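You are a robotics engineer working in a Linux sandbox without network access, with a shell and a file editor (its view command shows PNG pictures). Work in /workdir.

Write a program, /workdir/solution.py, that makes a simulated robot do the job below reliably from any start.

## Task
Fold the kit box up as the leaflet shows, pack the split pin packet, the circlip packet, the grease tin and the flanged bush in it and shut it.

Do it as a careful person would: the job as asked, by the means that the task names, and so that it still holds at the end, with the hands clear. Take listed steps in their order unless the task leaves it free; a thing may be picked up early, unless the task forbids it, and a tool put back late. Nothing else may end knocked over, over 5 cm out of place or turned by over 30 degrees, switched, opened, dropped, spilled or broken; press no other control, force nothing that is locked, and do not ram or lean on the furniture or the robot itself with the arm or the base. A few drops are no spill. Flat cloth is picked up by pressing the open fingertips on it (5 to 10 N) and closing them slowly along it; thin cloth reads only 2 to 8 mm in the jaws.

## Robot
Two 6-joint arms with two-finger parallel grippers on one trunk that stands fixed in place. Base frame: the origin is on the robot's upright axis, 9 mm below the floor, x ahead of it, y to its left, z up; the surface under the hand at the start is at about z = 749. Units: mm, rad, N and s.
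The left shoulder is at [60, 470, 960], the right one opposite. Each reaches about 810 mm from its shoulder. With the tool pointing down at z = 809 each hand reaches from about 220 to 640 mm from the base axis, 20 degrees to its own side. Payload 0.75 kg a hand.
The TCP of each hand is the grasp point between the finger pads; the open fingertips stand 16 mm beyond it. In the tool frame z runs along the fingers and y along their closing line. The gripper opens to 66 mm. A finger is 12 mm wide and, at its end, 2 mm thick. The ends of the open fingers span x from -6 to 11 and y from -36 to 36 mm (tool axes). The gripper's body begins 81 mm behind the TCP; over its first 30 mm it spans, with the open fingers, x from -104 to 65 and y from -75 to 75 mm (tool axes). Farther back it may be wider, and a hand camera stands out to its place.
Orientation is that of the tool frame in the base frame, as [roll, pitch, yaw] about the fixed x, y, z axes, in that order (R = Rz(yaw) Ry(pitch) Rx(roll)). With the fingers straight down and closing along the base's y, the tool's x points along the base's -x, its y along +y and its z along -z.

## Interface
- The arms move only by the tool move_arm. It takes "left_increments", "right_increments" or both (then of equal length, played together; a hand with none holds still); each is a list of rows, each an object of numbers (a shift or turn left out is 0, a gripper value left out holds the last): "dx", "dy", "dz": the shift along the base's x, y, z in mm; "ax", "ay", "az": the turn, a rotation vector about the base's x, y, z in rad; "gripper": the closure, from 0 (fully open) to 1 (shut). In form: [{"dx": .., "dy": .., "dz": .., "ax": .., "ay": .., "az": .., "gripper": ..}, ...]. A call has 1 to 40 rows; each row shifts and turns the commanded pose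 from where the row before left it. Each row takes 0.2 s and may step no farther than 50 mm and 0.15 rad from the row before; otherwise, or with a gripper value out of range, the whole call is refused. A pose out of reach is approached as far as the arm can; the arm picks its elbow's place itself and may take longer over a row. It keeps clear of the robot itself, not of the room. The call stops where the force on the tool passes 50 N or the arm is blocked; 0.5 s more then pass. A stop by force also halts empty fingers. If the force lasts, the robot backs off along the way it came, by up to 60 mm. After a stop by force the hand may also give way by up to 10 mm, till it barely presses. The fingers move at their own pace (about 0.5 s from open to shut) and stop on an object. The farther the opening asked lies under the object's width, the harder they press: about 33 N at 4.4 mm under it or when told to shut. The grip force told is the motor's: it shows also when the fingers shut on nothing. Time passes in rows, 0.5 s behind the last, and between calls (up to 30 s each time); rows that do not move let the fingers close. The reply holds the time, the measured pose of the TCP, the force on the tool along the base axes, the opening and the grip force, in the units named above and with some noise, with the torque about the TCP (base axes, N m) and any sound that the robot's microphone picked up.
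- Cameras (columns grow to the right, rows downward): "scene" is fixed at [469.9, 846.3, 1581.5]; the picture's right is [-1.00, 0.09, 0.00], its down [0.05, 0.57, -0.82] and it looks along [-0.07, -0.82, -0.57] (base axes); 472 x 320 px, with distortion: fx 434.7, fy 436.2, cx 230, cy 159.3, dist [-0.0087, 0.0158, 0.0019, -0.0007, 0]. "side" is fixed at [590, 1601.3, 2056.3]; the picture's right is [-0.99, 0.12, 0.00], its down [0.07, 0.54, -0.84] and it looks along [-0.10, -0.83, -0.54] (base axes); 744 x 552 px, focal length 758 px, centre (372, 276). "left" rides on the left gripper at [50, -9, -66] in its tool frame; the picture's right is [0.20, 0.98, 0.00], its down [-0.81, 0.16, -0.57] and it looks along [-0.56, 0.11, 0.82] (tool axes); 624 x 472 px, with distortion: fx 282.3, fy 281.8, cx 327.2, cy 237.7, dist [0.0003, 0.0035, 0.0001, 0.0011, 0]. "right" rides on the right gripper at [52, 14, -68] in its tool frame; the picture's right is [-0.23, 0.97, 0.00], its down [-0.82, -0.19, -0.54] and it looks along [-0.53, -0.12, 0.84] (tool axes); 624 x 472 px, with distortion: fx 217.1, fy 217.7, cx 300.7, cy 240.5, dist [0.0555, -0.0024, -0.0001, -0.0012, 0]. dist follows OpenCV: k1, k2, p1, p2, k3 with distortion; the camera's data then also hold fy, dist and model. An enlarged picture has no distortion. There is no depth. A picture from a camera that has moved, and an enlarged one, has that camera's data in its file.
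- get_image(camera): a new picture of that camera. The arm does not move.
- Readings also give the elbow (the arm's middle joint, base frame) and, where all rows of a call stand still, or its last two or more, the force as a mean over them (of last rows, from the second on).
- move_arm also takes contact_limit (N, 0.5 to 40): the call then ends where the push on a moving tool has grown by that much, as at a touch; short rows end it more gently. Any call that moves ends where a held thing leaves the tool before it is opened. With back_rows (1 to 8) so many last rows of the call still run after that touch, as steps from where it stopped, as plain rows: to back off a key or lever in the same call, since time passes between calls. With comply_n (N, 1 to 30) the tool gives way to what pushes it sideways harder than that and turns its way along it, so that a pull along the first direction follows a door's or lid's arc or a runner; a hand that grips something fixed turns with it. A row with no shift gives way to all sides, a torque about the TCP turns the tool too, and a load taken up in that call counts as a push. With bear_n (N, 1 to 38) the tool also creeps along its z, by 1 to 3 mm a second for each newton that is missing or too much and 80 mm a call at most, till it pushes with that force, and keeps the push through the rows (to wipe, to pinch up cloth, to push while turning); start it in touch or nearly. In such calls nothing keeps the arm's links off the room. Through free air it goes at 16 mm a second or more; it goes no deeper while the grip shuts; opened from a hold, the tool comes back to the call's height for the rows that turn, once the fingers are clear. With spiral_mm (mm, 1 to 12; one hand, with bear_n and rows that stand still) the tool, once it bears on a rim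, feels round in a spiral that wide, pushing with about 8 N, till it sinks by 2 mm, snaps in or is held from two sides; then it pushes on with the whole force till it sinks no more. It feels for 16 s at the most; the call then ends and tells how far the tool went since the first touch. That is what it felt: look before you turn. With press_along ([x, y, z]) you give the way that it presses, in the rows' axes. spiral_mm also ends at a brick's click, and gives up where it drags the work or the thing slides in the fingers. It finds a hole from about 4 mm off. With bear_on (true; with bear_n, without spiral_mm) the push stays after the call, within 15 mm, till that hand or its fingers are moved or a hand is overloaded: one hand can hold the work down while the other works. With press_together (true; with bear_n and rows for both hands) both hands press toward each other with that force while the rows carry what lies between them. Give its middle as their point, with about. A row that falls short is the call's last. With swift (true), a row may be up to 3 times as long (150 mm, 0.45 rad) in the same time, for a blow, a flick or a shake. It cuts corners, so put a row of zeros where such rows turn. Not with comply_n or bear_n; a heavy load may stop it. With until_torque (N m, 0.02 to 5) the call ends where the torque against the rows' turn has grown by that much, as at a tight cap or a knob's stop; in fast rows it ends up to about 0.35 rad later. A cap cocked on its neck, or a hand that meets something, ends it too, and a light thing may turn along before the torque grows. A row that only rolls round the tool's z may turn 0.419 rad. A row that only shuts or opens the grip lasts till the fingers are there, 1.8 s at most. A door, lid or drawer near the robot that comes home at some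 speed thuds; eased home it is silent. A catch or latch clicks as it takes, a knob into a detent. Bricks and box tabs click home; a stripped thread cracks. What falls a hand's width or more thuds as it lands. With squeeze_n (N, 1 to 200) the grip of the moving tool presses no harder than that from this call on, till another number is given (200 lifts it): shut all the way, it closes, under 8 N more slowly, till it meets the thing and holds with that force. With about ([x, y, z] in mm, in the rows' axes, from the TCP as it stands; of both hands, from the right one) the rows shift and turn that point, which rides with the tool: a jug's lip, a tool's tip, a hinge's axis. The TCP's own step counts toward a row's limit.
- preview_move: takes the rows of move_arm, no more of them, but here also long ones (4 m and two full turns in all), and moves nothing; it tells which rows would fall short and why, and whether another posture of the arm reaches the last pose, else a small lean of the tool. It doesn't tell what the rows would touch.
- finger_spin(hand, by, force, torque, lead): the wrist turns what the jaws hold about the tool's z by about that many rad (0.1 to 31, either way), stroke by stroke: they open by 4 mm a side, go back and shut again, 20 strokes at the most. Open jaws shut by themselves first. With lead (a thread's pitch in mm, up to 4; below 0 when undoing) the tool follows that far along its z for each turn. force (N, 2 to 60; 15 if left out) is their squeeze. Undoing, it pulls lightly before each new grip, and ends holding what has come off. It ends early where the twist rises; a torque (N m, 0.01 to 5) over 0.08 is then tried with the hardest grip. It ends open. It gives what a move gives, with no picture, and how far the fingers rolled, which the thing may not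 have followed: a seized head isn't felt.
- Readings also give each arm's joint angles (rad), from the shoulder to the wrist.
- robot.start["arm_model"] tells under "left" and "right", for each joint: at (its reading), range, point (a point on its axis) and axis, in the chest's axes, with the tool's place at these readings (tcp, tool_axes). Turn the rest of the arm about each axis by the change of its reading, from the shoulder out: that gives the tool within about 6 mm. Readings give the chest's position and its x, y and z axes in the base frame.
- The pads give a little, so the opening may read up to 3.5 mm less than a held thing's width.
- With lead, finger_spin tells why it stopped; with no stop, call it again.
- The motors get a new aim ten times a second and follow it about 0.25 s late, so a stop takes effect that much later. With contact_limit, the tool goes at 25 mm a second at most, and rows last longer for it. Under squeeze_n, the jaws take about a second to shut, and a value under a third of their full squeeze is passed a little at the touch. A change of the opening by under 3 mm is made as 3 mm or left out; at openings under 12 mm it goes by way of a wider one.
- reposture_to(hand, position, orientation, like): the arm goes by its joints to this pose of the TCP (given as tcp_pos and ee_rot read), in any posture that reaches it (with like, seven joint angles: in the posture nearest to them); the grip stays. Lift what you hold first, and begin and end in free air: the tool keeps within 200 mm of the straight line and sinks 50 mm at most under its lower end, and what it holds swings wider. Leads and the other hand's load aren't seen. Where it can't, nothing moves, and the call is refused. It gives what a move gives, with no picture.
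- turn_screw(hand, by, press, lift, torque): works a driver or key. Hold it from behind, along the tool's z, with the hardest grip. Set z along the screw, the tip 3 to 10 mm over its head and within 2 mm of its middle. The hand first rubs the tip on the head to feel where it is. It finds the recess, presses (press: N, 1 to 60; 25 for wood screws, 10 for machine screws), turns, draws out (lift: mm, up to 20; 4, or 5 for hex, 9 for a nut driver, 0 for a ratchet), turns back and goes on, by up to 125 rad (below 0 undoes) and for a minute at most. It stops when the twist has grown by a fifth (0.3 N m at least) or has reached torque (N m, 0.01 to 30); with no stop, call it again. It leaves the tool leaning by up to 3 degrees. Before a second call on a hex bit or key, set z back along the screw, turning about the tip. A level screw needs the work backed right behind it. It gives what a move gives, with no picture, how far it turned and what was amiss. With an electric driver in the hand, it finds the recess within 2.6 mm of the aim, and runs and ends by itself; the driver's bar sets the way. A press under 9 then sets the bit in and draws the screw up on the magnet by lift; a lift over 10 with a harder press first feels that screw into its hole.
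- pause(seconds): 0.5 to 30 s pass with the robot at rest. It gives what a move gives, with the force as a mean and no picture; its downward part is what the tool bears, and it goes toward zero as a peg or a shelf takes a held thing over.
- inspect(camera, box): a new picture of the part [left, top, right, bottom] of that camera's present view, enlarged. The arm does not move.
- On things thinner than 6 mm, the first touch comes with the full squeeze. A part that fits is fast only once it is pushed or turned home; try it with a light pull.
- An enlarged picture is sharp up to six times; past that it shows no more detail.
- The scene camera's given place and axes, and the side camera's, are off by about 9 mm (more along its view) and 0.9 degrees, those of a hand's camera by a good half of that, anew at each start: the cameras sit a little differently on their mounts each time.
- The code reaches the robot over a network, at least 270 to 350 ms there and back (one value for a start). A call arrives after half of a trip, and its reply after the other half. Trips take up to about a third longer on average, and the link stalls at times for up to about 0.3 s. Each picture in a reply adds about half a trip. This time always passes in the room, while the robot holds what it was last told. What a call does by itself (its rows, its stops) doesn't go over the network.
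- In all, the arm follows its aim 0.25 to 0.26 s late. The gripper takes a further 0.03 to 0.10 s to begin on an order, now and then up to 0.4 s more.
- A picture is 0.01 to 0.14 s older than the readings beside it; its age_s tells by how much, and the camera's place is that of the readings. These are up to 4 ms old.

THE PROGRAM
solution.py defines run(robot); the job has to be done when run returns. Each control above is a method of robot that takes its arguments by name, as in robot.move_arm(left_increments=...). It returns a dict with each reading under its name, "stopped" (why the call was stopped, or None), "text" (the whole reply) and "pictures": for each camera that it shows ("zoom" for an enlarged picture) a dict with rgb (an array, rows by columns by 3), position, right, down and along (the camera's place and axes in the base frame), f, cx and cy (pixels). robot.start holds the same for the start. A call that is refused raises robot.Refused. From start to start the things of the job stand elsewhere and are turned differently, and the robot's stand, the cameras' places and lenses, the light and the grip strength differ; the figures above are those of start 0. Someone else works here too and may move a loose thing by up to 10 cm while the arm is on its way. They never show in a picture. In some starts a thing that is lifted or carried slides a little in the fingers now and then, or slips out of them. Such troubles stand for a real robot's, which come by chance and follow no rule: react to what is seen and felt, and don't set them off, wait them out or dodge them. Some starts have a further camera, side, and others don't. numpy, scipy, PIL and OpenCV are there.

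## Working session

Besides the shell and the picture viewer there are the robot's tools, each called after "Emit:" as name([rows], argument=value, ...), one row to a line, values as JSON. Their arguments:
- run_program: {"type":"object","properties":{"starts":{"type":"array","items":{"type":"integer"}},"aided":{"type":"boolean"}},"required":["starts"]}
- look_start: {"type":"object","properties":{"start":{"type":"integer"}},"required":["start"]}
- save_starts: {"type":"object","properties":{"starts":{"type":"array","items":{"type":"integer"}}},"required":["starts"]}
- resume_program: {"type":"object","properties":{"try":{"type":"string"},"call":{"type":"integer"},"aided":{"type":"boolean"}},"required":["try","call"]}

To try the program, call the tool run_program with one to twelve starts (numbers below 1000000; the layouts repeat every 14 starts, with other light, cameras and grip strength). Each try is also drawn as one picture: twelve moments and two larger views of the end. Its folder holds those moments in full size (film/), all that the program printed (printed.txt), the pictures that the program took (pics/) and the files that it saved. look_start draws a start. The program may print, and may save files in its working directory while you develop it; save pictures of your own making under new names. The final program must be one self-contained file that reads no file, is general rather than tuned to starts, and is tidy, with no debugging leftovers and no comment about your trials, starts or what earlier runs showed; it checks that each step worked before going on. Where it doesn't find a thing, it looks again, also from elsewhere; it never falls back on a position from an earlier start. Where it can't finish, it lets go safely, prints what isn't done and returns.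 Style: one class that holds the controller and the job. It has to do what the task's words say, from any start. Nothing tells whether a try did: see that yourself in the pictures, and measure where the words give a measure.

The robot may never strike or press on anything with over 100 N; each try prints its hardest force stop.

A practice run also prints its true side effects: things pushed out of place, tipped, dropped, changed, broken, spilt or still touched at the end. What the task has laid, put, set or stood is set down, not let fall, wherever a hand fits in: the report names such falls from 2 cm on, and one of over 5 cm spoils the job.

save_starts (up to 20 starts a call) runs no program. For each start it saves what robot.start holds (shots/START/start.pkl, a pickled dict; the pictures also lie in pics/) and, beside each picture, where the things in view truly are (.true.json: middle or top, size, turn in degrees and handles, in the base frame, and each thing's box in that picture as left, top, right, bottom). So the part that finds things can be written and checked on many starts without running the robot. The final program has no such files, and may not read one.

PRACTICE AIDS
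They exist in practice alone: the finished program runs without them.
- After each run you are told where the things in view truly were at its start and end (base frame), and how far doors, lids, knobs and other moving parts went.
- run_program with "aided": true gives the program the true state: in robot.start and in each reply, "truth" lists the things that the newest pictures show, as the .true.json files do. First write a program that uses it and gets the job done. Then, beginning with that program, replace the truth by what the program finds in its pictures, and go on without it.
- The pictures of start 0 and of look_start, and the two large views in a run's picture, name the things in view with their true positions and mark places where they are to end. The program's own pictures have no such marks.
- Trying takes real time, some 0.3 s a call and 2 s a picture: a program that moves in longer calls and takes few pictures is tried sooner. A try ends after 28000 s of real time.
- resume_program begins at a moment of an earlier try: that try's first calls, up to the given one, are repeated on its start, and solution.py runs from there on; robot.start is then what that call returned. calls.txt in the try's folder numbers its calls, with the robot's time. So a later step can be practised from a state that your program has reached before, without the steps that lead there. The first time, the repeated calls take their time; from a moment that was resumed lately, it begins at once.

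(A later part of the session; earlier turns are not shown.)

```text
truly, at the start (base frame, mm): kit box middle [269.0, -138.0, 750.0], turned -136.0 degrees; split pin packet middle [563.0, -13.0, 761.0], turned -57.0 degrees; kit box inside top [270.0, -139.0, 752.0], turned -136.0 degrees; circlip packet middle [510.0, -68.0, 761.0], turned -140.0 degrees; grease tin middle [493.0, 52.0, 761.0], turned -48.0 degrees; flanged bush middle [419.0, 29.0, 762.0], turned 90.0 degrees; kit box left front ear middle [292.0, 20.0, 750.0], turned to -0.0 degrees (shut 90.0, open 0.0); kit box left side middle [360.0, -51.0, 750.0], turned to 0.0 degrees (shut 90.0, open 0.0); kit box lid middle [399.0, -273.0, 750.0], turned to 0.0 degrees (shut 90.0, open 0.0); kit box back wall middle [336.0, -207.0, 750.0], turned to -0.0 degrees (shut 90.0, open 0.0); kit box right lid wing middle [317.0, -355.0, 750.0], turned to 0.0 degrees (shut 90.0, open 0.0); kit box lid flap middle [458.0, -336.0, 750.0], turned to 0.0 degrees (shut 90.0, open 0.0); service kit tray middle [506.0, 17.0, 755.0], turned -134.0 degrees; kit box right back ear middle [244.0, -294.0, 750.0], turned to 0.0 degrees (shut 90.0, open 0.0); kit box left lid wing middle [484.0, -195.0, 750.0], turned to 0.0 degrees (shut 90.0, open 0.0); kit box inner wall middle [164.0, -29.0, 750.0], turned to -0.0 degrees (shut 90.0, open 0.0)
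truly, at the end (base frame, mm): kit box middle [301.0, -151.0, 750.0], turned -146.0 degrees; split pin packet middle [271.0, -197.0, 760.0], turned -60.0 degrees; kit box inside top [301.0, -153.0, 752.0], turned -146.0 degrees; circlip packet middle [344.0, -124.0, 760.0], turned -62.0 degrees; grease tin middle [288.0, -136.0, 760.0], turned 31.0 degrees; flanged bush middle [320.0, -186.0, 761.0], turned -55.0 degrees; kit box right back ear middle [278.0, -250.0, 775.0], turned to 89.4 degrees (shut 90.0, open 0.0); kit box back wall middle [341.0, -211.0, 775.0], turned to 87.4 degrees (shut 90.0, open 0.0); kit box lid middle [305.0, -157.0, 800.0], turned to 91.9 degrees (shut 90.0, open 0.0); kit box right lid wing middle [223.0, -208.0, 781.0], turned to 93.3 degrees (shut 90.0, open 0.0); kit box leaflet middle [431.0, -639.0, 881.0], turned -148.0 degrees; kit box right side middle [216.0, -208.0, 775.0], turned to 89.3 degrees (shut 90.0, open 0.0); kit box left back ear middle [400.0, -166.0, 774.0], turned to 89.5 degrees (shut 90.0, open 0.0); kit box left lid wing middle [381.0, -101.0, 782.0], turned to 98.8 degrees (shut 90.0, open 0.0); kit box wall top middle [262.0, -95.0, 799.0], turned to 90.7 degrees (shut 90.0, open 0.0); kit box lid flap middle [267.0, -101.0, 781.0], turned to 87.6 degrees (shut 90.0, open 0.0)
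truly, parts that move: kit box left front ear turns from 90 (shut) to 0 (open) degrees: -0 at the start, -19.6 to 136.5 on the way, 89.6 at the end; kit box left side turns from 90 (shut) to 0 (open) degrees: 0 at the start, 0 to 145.4 on the way, 91.5 at the end; kit box lid turns from 90 (shut) to 0 (open) degrees: 0 at the start, -1.5 to 91.9 on the way, 91.9 at the end; kit box back wall turns from 90 (shut) to 0 (open) degrees: -0 at the start, -0.7 to 90.5 on the way, 87.4 at the end; kit box right lid wing turns from 90 (shut) to 0 (open) degrees: 0 at the start, 0 to 172 on the way, 93.3 at the end; kit box lid flap turns from 90 (shut) to 0 (open) degrees: 0 at the start, 0 to 110.5 on the way, 87.6 at the end; kit box right back ear turns from 90 (shut) to 0 (open) degrees: 0 at the start, -25.9 to 137.8 on the way, 89.4 at the end; kit box left lid wing turns from 90 (shut) to 0 (open) degrees: 0 at the start, 0 to 172 on the way, 98.8 at the end
pack part 1 of 4: the part is not in the fingers
DONE {'Rbe': 89, 'back': 87, 'lid': 92, 'Rw': 93, 'Rs': 89, 'Lbe': 90, 'Lw': 99, 'top': 91, 'flap': 88}

start 171: the program ran to its end; ended at 1803 s after 851 calls; force stops 0; side effects: none; picture: runs/085_start171/film.png
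truly, at the start (base frame, mm): kit box middle [308.0, -150.0, 736.0], turned -95.0 degrees; split pin packet middle [407.0, 177.0, 747.0], turned 70.0 degrees; kit box inside top [309.0, -150.0, 737.0], turned -95.0 degrees; circlip packet middle [417.0, 73.0, 747.0], turned -16.0 degrees; grease tin middle [333.0, 55.0, 747.0], turned -41.0 degrees; flanged bush middle [296.0, 137.0, 747.0], turned 53.0 degrees; service kit tray middle [354.0, 123.0, 741.0], turned -80.0 degrees; kit box back wall middle [404.0, -158.0, 736.0], turned to -0.0 degrees (shut 90.0, open 0.0); kit box front wall middle [212.0, -142.0, 736.0], turned to -0.0 degrees (shut 90.0, open 0.0); kit box left side middle [318.0, -24.0, 736.0], turned to 0.0 degrees (shut 90.0, open 0.0); kit box right side middle [297.0, -276.0, 736.0], turned to 0.0 degrees (shut 90.0, open 0.0); kit box wall top middle [184.0, -140.0, 736.0], turned to -0.0 degrees (shut 90.0, open 0.0); kit box left back ear middle [413.0, -32.0, 736.0], turned to 0.0 degrees (shut 90.0, open 0.0); kit box right back ear middle [393.0, -283.0, 736.0], turned to 0.0 degrees (shut 90.0, open 0.0); kit box inner wall middle [157.0, -137.0, 736.0], turned to -0.0 degrees (shut 90.0, open 0.0); kit box left front ear middle [221.0, -16.0, 736.0], turned to -0.0 degrees (shut 90.0, open 0.0)
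truly, at the end (base frame, mm): kit box middle [299.0, -101.0, 736.0], turned -157.0 degrees; split pin packet middle [248.0, -117.0, 746.0], turned 115.0 degrees; kit box inside top [300.0, -102.0, 737.0], turned -157.0 degrees; circlip packet middle [349.0, -81.0, 746.0], turned 119.0 degrees; grease tin middle [310.0, -132.0, 746.0], turned 167.0 degrees; flanged bush middle [290.0, -81.0, 746.0], turned 112.0 degrees; kit box right back ear middle [258.0, -193.0, 761.0], turned to 89.4 degrees (shut 90.0, open 0.0); kit box back wall middle [328.0, -167.0, 760.0], turned to 87.5 degrees (shut 90.0, open 0.0); service kit tray middle [354.0, 123.0, 741.0], turned -80.0 degrees; kit box left back ear middle [394.0, -134.0, 761.0], turned to 89.4 degrees (shut 90.0, open 0.0); kit box lid middle [302.0, -107.0, 784.0], turned to 92.9 degrees (shut 90.0, open 0.0); kit box right lid wing middle [213.0, -142.0, 766.0], turned to 96.3 degrees (shut 90.0, open 0.0); kit box right side middle [206.0, -141.0, 760.0], turned to 89.3 degrees (shut 90.0, open 0.0); kit box left lid wing middle [388.0, -67.0, 766.0], turned to 97.3 degrees (shut 90.0, open 0.0); kit box left front ear middle [339.0, -9.0, 761.0], turned to 89.6 degrees (shut 90.0, open 0.0); kit box left side middle [393.0, -60.0, 760.0], turned to 89.3 degrees (shut 90.0, open 0.0)
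truly, parts that move: kit box back wall turns from 90 (shut) to 0 (open) degrees: -0 at the start, -0.6 to 89.6 on the way, 87.5 at the end; kit box front wall turns from 90 (shut) to 0 (open) degrees: -0 at the start, -0.4 to 92.2 on the way, 89.4 at the end; kit box left side turns from 90 (shut) to 0 (open) degrees: 0 at the start, 0 to 138.3 on the way, 89.3 at the end; kit box right side turns from 90 (shut) to 0 (open) degrees: 0 at the start, 0 to 142.8 on the way, 89.3 at the end; kit box wall top turns from 90 (shut) to 0 (open) degrees: -0 at the start, -0.1 to 97.8 on the way, 86.6 at the end; kit box left back ear turns from 90 (shut) to 0 (open) degrees: 0 at the start, -7.7 to 138 on the way, 89.4 at the end; kit box right back ear turns from 90 (shut) to 0 (open) degrees: 0 at the start, -18.4 to 136.9 on the way, 89.4 at the end; kit box inner wall turns from 90 (shut) to 0 (open) degrees: -0 at the start, -0.1 to 109.7 on the way, 92.6 at the end
shut the lid: the left hand has no room
DONE {'Rbe': 89, 'back': 88, 'Lbe': 89, 'lid': 93, 'Rw': 96, 'Rs': 89, 'Lw': 97, 'Lfe': 90, 'Ls': 89}

start 173: the program ran to its end; ended at 1637 s after 736 calls; force stops 0; side effects: none; picture: runs/085_start173/film.png
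truly, at the start (base frame, mm): kit box middle [402.0, -78.0, 745.0], turned -121.0 degrees; split pin packet middle [548.0, 155.0, 755.0], turned -171.0 degrees; kit box inside top [403.0, -78.0, 746.0], turned -121.0 degrees; circlip packet middle [515.0, 91.0, 755.0], turned -79.0 degrees; grease tin middle [466.0, 187.0, 755.0], turned -158.0 degrees; flanged bush middle [432.0, 129.0, 756.0], turned -48.0 degrees; kit box right side middle [336.0, -185.0, 745.0], turned to 0.0 degrees (shut 90.0, open 0.0); kit box right front ear middle [253.0, -135.0, 745.0], turned to -0.0 degrees (shut 90.0, open 0.0); kit box front wall middle [319.0, -28.0, 745.0], turned to -0.0 degrees (shut 90.0, open 0.0); kit box wall top middle [295.0, -13.0, 745.0], turned to -0.0 degrees (shut 90.0, open 0.0); kit box inner wall middle [272.0, 1.0, 745.0], turned to -0.0 degrees (shut 90.0, open 0.0); kit box right back ear middle [418.0, -235.0, 745.0], turned to 0.0 degrees (shut 90.0, open 0.0); kit box back wall middle [484.0, -128.0, 745.0], turned to -0.0 degrees (shut 90.0, open 0.0); kit box left front ear middle [384.0, 81.0, 745.0], turned to -0.0 degrees (shut 90.0, open 0.0); service kit tray middle [492.0, 156.0, 750.0], turned -121.0 degrees; kit box left side middle [467.0, 30.0, 745.0], turned to 0.0 degrees (shut 90.0, open 0.0)
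truly, at the end (base frame, mm): kit box middle [347.0, -113.0, 745.0], turned -150.0 degrees; split pin packet middle [303.0, -146.0, 755.0], turned 127.0 degrees; kit box inside top [348.0, -115.0, 746.0], turned -150.0 degrees; circlip packet middle [395.0, -94.0, 755.0], turned -66.0 degrees; grease tin middle [362.0, -140.0, 755.0], turned 54.0 degrees; flanged bush middle [336.0, -96.0, 756.0], turned 14.0 degrees; kit box right back ear middle [318.0, -210.0, 770.0], turned to 89.4 degrees (shut 90.0, open 0.0); kit box back wall middle [384.0, -176.0, 769.0], turned to 87.4 degrees (shut 90.0, open 0.0); kit box right lid wing middle [267.0, -165.0, 775.0], turned to 97.1 degrees (shut 90.0, open 0.0); kit box right side middle [259.0, -165.0, 769.0], turned to 89.2 degrees (shut 90.0, open 0.0); kit box lid middle [351.0, -120.0, 794.0], turned to 92.6 degrees (shut 90.0, open 0.0); kit box left back ear middle [446.0, -135.0, 770.0], turned to 89.4 degrees (shut 90.0, open 0.0); kit box leaflet middle [681.0, -495.0, 876.0], turned -123.0 degrees; kit box right front ear middle [250.0, -91.0, 770.0], turned to 89.6 degrees (shut 90.0, open 0.0); kit box wall top middle [312.0, -54.0, 794.0], turned to 86.1 degrees (shut 90.0, open 0.0); kit box left lid wing middle [431.0, -69.0, 775.0], turned to 98.2 degrees (shut 90.0, open 0.0)
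truly, parts that move: kit box right side turns from 90 (shut) to 0 (open) degrees: 0 at the start, 0 to 153.8 on the way, 89.2 at the end; kit box right front ear turns from 90 (shut) to 0 (open) degrees: -0 at the start, -55.5 to 137.6 on the way, 89.6 at the end; kit box front wall turns from 90 (shut) to 0 (open) degrees: -0 at the start, -0.9 to 91.3 on the way, 89.4 at the end; kit box wall top turns from 90 (shut) to 0 (open) degrees: -0 at the start, -0.1 to 98.2 on the way, 86.1 at the end; kit box inner wall turns from 90 (shut) to 0 (open) degrees: -0 at the start, -0 to 111.1 on the way, 93 at the end; kit box right back ear turns from 90 (shut) to 0 (open) degrees: 0 at the start, -55.5 to 137.4 on the way, 89.4 at the end; kit box back wall turns from 90 (shut) to 0 (open) degrees: -0 at the start, -0.6 to 90.3 on the way, 87.4 at the end; kit box left front ear turns from 90 (shut) to 0 (open) degrees: -0 at the start, -27.8 to 136.8 on the way, 89.6 at the end
DONE {'Rbe': 89, 'back': 87, 'Rw': 97, 'Rs': 89, 'lid': 93, 'Lbe': 89, 'Rfe': 90, 'top': 86, 'Lw': 98}

start 177: the program ran to its end; ended at 1536 s after 700 calls; force stops 0; side effects: none; picture: runs/085_start177/film.png
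truly, at the start (base frame, mm): kit box middle [357.0, -153.0, 744.0], turned -129.0 degrees; split pin packet middle [605.0, 50.0, 756.0], turned 35.0 degrees; kit box inside top [358.0, -154.0, 746.0], turned -129.0 degrees; circlip packet middle [527.0, -5.0, 756.0], turned -157.0 degrees; grease tin middle [524.0, 129.0, 755.0], turned -94.0 degrees; flanged bush middle [470.0, 72.0, 756.0], turned -56.0 degrees; kit box back wall middle [432.0, -213.0, 744.0], turned to -0.0 degrees (shut 90.0, open 0.0); kit box right back ear middle [352.0, -311.0, 744.0], turned to 0.0 degrees (shut 90.0, open 0.0); kit box lid middle [502.0, -271.0, 744.0], turned to 0.0 degrees (shut 90.0, open 0.0); kit box right side middle [277.0, -251.0, 744.0], turned to 0.0 degrees (shut 90.0, open 0.0); kit box right lid wing middle [432.0, -362.0, 744.0], turned to 0.0 degrees (shut 90.0, open 0.0); kit box left back ear middle [510.0, -115.0, 744.0], turned to 0.0 degrees (shut 90.0, open 0.0); kit box left side middle [436.0, -55.0, 744.0], turned to 0.0 degrees (shut 90.0, open 0.0); kit box front wall middle [282.0, -92.0, 744.0], turned to -0.0 degrees (shut 90.0, open 0.0); kit box left lid wing middle [577.0, -183.0, 744.0], turned to 0.0 degrees (shut 90.0, open 0.0); kit box lid flap middle [569.0, -325.0, 744.0], turned to 0.0 degrees (shut 90.0, open 0.0)
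truly, at the end (base frame, mm): kit box middle [325.0, -99.0, 744.0], turned -145.0 degrees; split pin packet middle [288.0, -140.0, 755.0], turned -53.0 degrees; kit box inside top [326.0, -100.0, 746.0], turned -145.0 degrees; circlip packet middle [381.0, -87.0, 755.0], turned 124.0 degrees; grease tin middle [309.0, -78.0, 755.0], turned -100.0 degrees; flanged bush middle [343.0, -126.0, 755.0], turned -102.0 degrees; kit box right back ear middle [304.0, -198.0, 769.0], turned to 89.4 degrees (shut 90.0, open 0.0); kit box leaflet middle [512.0, -610.0, 875.0], turned -145.0 degrees; kit box back wall middle [367.0, -159.0, 769.0], turned to 87.4 degrees (shut 90.0, open 0.0); kit box right lid wing middle [250.0, -157.0, 775.0], turned to 96.9 degrees (shut 90.0, open 0.0); kit box right side middle [242.0, -158.0, 769.0], turned to 89.2 degrees (shut 90.0, open 0.0); kit box lid middle [329.0, -105.0, 794.0], turned to 92.3 degrees (shut 90.0, open 0.0); kit box left back ear middle [425.0, -112.0, 769.0], turned to 89.4 degrees (shut 90.0, open 0.0); kit box wall top middle [286.0, -43.0, 793.0], turned to 89.0 degrees (shut 90.0, open 0.0); kit box left lid wing middle [404.0, -48.0, 775.0], turned to 99.2 degrees (shut 90.0, open 0.0); kit box lid flap middle [290.0, -50.0, 774.0], turned to 87.3 degrees (shut 90.0, open 0.0)
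truly, parts that move: kit box back wall turns from 90 (shut) to 0 (open) degrees: -0 at the start, -0.9 to 90.4 on the way, 87.4 at the end; kit box right back ear turns from 90 (shut) to 0 (open) degrees: 0 at the start, -36.7 to 137.4 on the way, 89.4 at the end; kit box lid turns from 90 (shut) to 0 (open) degrees: 0 at the start, -1.4 to 92.3 on the way, 92.3 at the end; kit box right side turns from 90 (shut) to 0 (open) degrees: 0 at the start, 0 to 149 on the way, 89.2 at the end; kit box right lid wing turns from 90 (shut) to 0 (open) degrees: 0 at the start, 0 to 172 on the way, 96.9 at the end; kit box left back ear turns from 90 (shut) to 0 (open) degrees: 0 at the start, -15.8 to 138 on the way, 89.4 at the end; kit box left side turns from 90 (shut) to 0 (open) degrees: 0 at the start, 0 to 143.7 on the way, 89.2 at the end; kit box front wall turns from 90 (shut) to 0 (open) degrees: -0 at the start, -0.6 to 91.5 on the way, 89.4 at the end
DONE {'Rbe': 89, 'back': 87, 'Rw': 97, 'Rs': 89, 'lid': 92, 'Lbe': 89, 'Rfe': 90, 'top': 89, 'Lw': 99}

start 180: the program ran to its end; ended at 1643 s after 741 calls; force stops 0; side effects: none; picture: runs/085_start180/film.png
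truly, at the start (base frame, mm): kit box middle [314.0, -124.0, 733.0], turned -106.0 degrees; split pin packet middle [493.0, 189.0, 745.0], turned -153.0 degrees; kit box inside top [316.0, -125.0, 734.0], turned -106.0 degrees; circlip packet middle [491.0, 112.0, 744.0], turned 10.0 degrees; grease tin middle [369.0, 119.0, 743.0], turned 94.0 degrees; flanged bush middle [357.0, 216.0, 744.0], turned -6.0 degrees; service kit tray middle [431.0, 165.0, 738.0], turned -92.0 degrees; kit box front wall middle [222.0, -97.0, 733.0], turned to -0.0 degrees (shut 90.0, open 0.0); kit box wall top middle [195.0, -89.0, 733.0], turned to -0.0 degrees (shut 90.0, open 0.0); kit box left side middle [350.0, -3.0, 733.0], turned to 0.0 degrees (shut 90.0, open 0.0); kit box left front ear middle [256.0, 24.0, 733.0], turned to -0.0 degrees (shut 90.0, open 0.0); kit box inner wall middle [169.0, -81.0, 733.0], turned to -0.0 degrees (shut 90.0, open 0.0); kit box back wall middle [407.0, -151.0, 733.0], turned to -0.0 degrees (shut 90.0, open 0.0); kit box right side middle [279.0, -245.0, 733.0], turned to 0.0 degrees (shut 90.0, open 0.0); kit box right front ear middle [185.0, -218.0, 733.0], turned to -0.0 degrees (shut 90.0, open 0.0); kit box left back ear middle [442.0, -30.0, 733.0], turned to 0.0 degrees (shut 90.0, open 0.0)
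truly, at the end (base frame, mm): kit box middle [315.0, -112.0, 733.0], turned -144.0 degrees; split pin packet middle [273.0, -144.0, 744.0], turned -59.0 degrees; kit box inside top [316.0, -113.0, 734.0], turned -144.0 degrees; circlip packet middle [361.0, -82.0, 743.0], turned -49.0 degrees; grease tin middle [300.0, -92.0, 742.0], turned 178.0 degrees; flanged bush middle [330.0, -134.0, 743.0], turned -177.0 degrees; kit box right back ear middle [296.0, -211.0, 757.0], turned to 89.4 degrees (shut 90.0, open 0.0); kit box back wall middle [358.0, -171.0, 757.0], turned to 87.4 degrees (shut 90.0, open 0.0); service kit tray middle [431.0, 165.0, 738.0], turned -92.0 degrees; kit box right lid wing middle [241.0, -171.0, 764.0], turned to 97.8 degrees (shut 90.0, open 0.0); kit box lid middle [320.0, -118.0, 782.0], turned to 92.1 degrees (shut 90.0, open 0.0); kit box right side middle [233.0, -172.0, 757.0], turned to 89.2 degrees (shut 90.0, open 0.0); kit box left back ear middle [416.0, -123.0, 757.0], turned to 89.4 degrees (shut 90.0, open 0.0); kit box right front ear middle [216.0, -99.0, 758.0], turned to 89.6 degrees (shut 90.0, open 0.0); kit box wall top middle [275.0, -56.0, 782.0], turned to 88.8 degrees (shut 90.0, open 0.0); kit box left lid wing middle [394.0, -60.0, 764.0], turned to 98.5 degrees (shut 90.0, open 0.0)
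truly, parts that move: kit box front wall turns from 90 (shut) to 0 (open) degrees: -0 at the start, -1.7 to 91.9 on the way, 89.4 at the end; kit box wall top turns from 90 (shut) to 0 (open) degrees: -0 at the start, -0.1 to 98.3 on the way, 88.8 at the end; kit box left side turns from 90 (shut) to 0 (open) degrees: 0 at the start, 0 to 140 on the way, 89.2 at the end; kit box left front ear turns from 90 (shut) to 0 (open) degrees: -0 at the start, -11.4 to 138.3 on the way, 89.6 at the end; kit box inner wall turns from 90 (shut) to 0 (open) degrees: -0 at the start, -0 to 117.3 on the way, 90.4 at the end; kit box back wall turns from 90 (shut) to 0 (open) degrees: -0 at the start, -0.7 to 90.5 on the way, 87.4 at the end; kit box right side turns from 90 (shut) to 0 (open) degrees: 0 at the start, 0 to 141.9 on the way, 89.2 at the end; kit box right front ear turns from 90 (shut) to 0 (open) degrees: -0 at the start, -16 to 136.7 on the way, 89.6 at the end
DONE {'Rbe': 89, 'back': 87, 'Rw': 98, 'lid': 92, 'Rs': 89, 'Lbe': 89, 'Rfe': 90, 'top': 89, 'Lw': 98}

start 193: the program ran to its end; ended at 1695 s after 713 calls; force stops 0; side effects: none; picture: runs/085_start193/film.png
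truly, at the start (base frame, mm): kit box middle [343.0, -208.0, 732.0], turned -101.0 degrees; split pin packet middle [404.0, 72.0, 742.0], turned 59.0 degrees; kit box inside top [345.0, -208.0, 733.0], turned -101.0 degrees; circlip packet middle [377.0, -19.0, 744.0], turned -24.0 degrees; grease tin middle [310.0, 96.0, 743.0], turned 131.0 degrees; flanged bush middle [276.0, 2.0, 743.0], turned 149.0 degrees; service kit tray middle [333.0, 54.0, 737.0], turned -103.0 degrees; kit box left front ear middle [271.0, -66.0, 732.0], turned to -0.0 degrees (shut 90.0, open 0.0); kit box left side middle [366.0, -84.0, 732.0], turned to 0.0 degrees (shut 90.0, open 0.0); kit box right side middle [320.0, -332.0, 732.0], turned to 0.0 degrees (shut 90.0, open 0.0); kit box right back ear middle [414.0, -350.0, 732.0], turned to 0.0 degrees (shut 90.0, open 0.0); kit box back wall middle [438.0, -226.0, 732.0], turned to -0.0 degrees (shut 90.0, open 0.0); kit box right front ear middle [224.0, -314.0, 732.0], turned to -0.0 degrees (shut 90.0, open 0.0); kit box right lid wing middle [508.0, -357.0, 732.0], turned to 0.0 degrees (shut 90.0, open 0.0); kit box front wall middle [248.0, -190.0, 732.0], turned to -0.0 degrees (shut 90.0, open 0.0); kit box lid middle [527.0, -243.0, 732.0], turned to 0.0 degrees (shut 90.0, open 0.0)
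truly, at the end (base frame, mm): kit box middle [304.0, -184.0, 732.0], turned -149.0 degrees; split pin packet middle [355.0, -166.0, 741.0], turned 115.0 degrees; kit box inside top [305.0, -185.0, 733.0], turned -149.0 degrees; circlip packet middle [260.0, -219.0, 743.0], turned 121.0 degrees; grease tin middle [296.0, -167.0, 743.0], turned 171.0 degrees; flanged bush middle [321.0, -209.0, 743.0], turned -66.0 degrees; kit box right back ear middle [276.0, -281.0, 756.0], turned to 89.4 degrees (shut 90.0, open 0.0); kit box back wall middle [341.0, -246.0, 756.0], turned to 87.6 degrees (shut 90.0, open 0.0); kit box lid middle [308.0, -190.0, 779.0], turned to 94.0 degrees (shut 90.0, open 0.0); kit box left back ear middle [403.0, -204.0, 756.0], turned to 89.4 degrees (shut 90.0, open 0.0); kit box right lid wing middle [225.0, -236.0, 760.0], turned to 97.5 degrees (shut 90.0, open 0.0); kit box right side middle [217.0, -236.0, 756.0], turned to 89.5 degrees (shut 90.0, open 0.0); kit box left lid wing middle [387.0, -139.0, 760.0], turned to 99.9 degrees (shut 90.0, open 0.0); kit box wall top middle [269.0, -125.0, 781.0], turned to 91.7 degrees (shut 90.0, open 0.0); kit box left side middle [391.0, -131.0, 756.0], turned to 89.5 degrees (shut 90.0, open 0.0); kit box lid flap middle [273.0, -132.0, 757.0], turned to 85.7 degrees (shut 90.0, open 0.0)
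truly, parts that move: kit box left front ear turns from 90 (shut) to 0 (open) degrees: -0 at the start, -1.3 to 136.3 on the way, 89.6 at the end; kit box left side turns from 90 (shut) to 0 (open) degrees: 0 at the start, 0 to 136.7 on the way, 89.5 at the end; kit box right side turns from 90 (shut) to 0 (open) degrees: 0 at the start, 0 to 144.7 on the way, 89.5 at the end; kit box right back ear turns from 90 (shut) to 0 (open) degrees: 0 at the start, -23.8 to 137.6 on the way, 89.4 at the end; kit box back wall turns from 90 (shut) to 0 (open) degrees: -0 at the start, -0.7 to 90.5 on the way, 87.6 at the end; kit box right front ear turns from 90 (shut) to 0 (open) degrees: -0 at the start, -23.9 to 138 on the way, 89.6 at the end; kit box right lid wing turns from 90 (shut) to 0 (open) degrees: 0 at the start, 0 to 172 on the way, 97.5 at the end; kit box front wall turns from 90 (shut) to 0 (open) degrees: -0 at the start, -0.1 to 91.7 on the way, 89.4 at the end
fold the left side: the right hand has no room
DONE {'Rbe': 89, 'back': 88, 'lid': 94, 'Lbe': 89, 'Rw': 98, 'Rs': 90, 'Lw': 100, 'top': 92, 'Ls': 90, 'flap': 86}

start 195: the program ran to its end; ended at 1810 s after 798 calls; force stops 1, the hardest at 50 N; side effects: none; picture: runs/085_start195/film.png
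truly, at the start (base frame, mm): kit box middle [362.0, -285.0, 732.0], turned -101.0 degrees; split pin packet middle [444.0, 26.0, 744.0], turned -66.0 degrees; kit box inside top [364.0, -285.0, 733.0], turned -101.0 degrees; circlip packet middle [462.0, -73.0, 743.0], turned 149.0 degrees; grease tin middle [371.0, 33.0, 743.0], turned -152.0 degrees; flanged bush middle [349.0, -57.0, 743.0], turned -143.0 degrees; kit box back wall middle [457.0, -304.0, 732.0], turned to -0.0 degrees (shut 90.0, open 0.0); kit box front wall middle [268.0, -265.0, 732.0], turned to -0.0 degrees (shut 90.0, open 0.0); kit box right side middle [337.0, -408.0, 732.0], turned to 0.0 degrees (shut 90.0, open 0.0); kit box wall top middle [241.0, -260.0, 732.0], turned to -0.0 degrees (shut 90.0, open 0.0); kit box left side middle [387.0, -161.0, 732.0], turned to 0.0 degrees (shut 90.0, open 0.0); kit box right back ear middle [431.0, -427.0, 732.0], turned to 0.0 degrees (shut 90.0, open 0.0); kit box right front ear middle [242.0, -389.0, 732.0], turned to -0.0 degrees (shut 90.0, open 0.0); kit box inner wall middle [214.0, -254.0, 732.0], turned to -0.0 degrees (shut 90.0, open 0.0); kit box left back ear middle [481.0, -180.0, 732.0], turned to 0.0 degrees (shut 90.0, open 0.0); kit box left front ear middle [292.0, -142.0, 732.0], turned to -0.0 degrees (shut 90.0, open 0.0)
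truly, at the end (base frame, mm): kit box middle [329.0, -235.0, 732.0], turned -131.0 degrees; split pin packet middle [362.0, -203.0, 743.0], turned -45.0 degrees; kit box inside top [330.0, -236.0, 733.0], turned -131.0 degrees; circlip packet middle [300.0, -287.0, 742.0], turned -40.0 degrees; grease tin middle [312.0, -225.0, 742.0], turned -66.0 degrees; flanged bush middle [354.0, -261.0, 742.0], turned 65.0 degrees; kit box right back ear middle [332.0, -336.0, 756.0], turned to 89.4 degrees (shut 90.0, open 0.0); kit box lid middle [334.0, -239.0, 781.0], turned to 92.0 degrees (shut 90.0, open 0.0); kit box right lid wing middle [270.0, -309.0, 763.0], turned to 97.6 degrees (shut 90.0, open 0.0); kit box back wall middle [384.0, -282.0, 756.0], turned to 87.4 degrees (shut 90.0, open 0.0); kit box right side middle [262.0, -312.0, 756.0], turned to 89.6 degrees (shut 90.0, open 0.0); kit box wall top middle [277.0, -190.0, 781.0], turned to 90.9 degrees (shut 90.0, open 0.0); kit box left back ear middle [429.0, -223.0, 756.0], turned to 89.4 degrees (shut 90.0, open 0.0); kit box right front ear middle [229.0, -245.0, 756.0], turned to 89.6 degrees (shut 90.0, open 0.0); kit box lid flap middle [283.0, -195.0, 762.0], turned to 87.6 degrees (shut 90.0, open 0.0); kit box inner wall middle [280.0, -192.0, 756.0], turned to 88.3 degrees (shut 90.0, open 0.0)
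truly, parts that move: kit box back wall turns from 90 (shut) to 0 (open) degrees: -0 at the start, -1.1 to 90.5 on the way, 87.4 at the end; kit box front wall turns from 90 (shut) to 0 (open) degrees: -0 at the start, -0.1 to 91.7 on the way, 89.4 at the end; kit box right side turns from 90 (shut) to 0 (open) degrees: 0 at the start, 0 to 149.1 on the way, 89.6 at the end; kit box wall top turns from 90 (shut) to 0 (open) degrees: -0 at the start, -0.1 to 98.4 on the way, 90.9 at the end; kit box left side turns from 90 (shut) to 0 (open) degrees: 0 at the start, 0 to 147 on the way, 89.6 at the end; kit box right back ear turns from 90 (shut) to 0 (open) degrees: 0 at the start, -37.8 to 137.8 on the way, 89.4 at the end; kit box right front ear turns from 90 (shut) to 0 (open) degrees: -0 at the start, -37.8 to 137.8 on the way, 89.6 at the end; kit box inner wall turns from 90 (shut) to 0 (open) degrees: -0 at the start, -0 to 113.7 on the way, 88.3 at the end
fold the right wing: a move was stopped in row 1 (right hand): the force on the tool passed its limit at 50 N
pack part 1 of 4: the part is not in the fingers
pack part 1 of 4: the part is not in the fingers
DONE {'Rbe': 89, 'lid': 92, 'Rw': 98, 'back': 87, 'Rs': 90, 'top': 91, 'Lbe': 89, 'Rfe': 90, 'flap': 88, 'inner': 88}
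```

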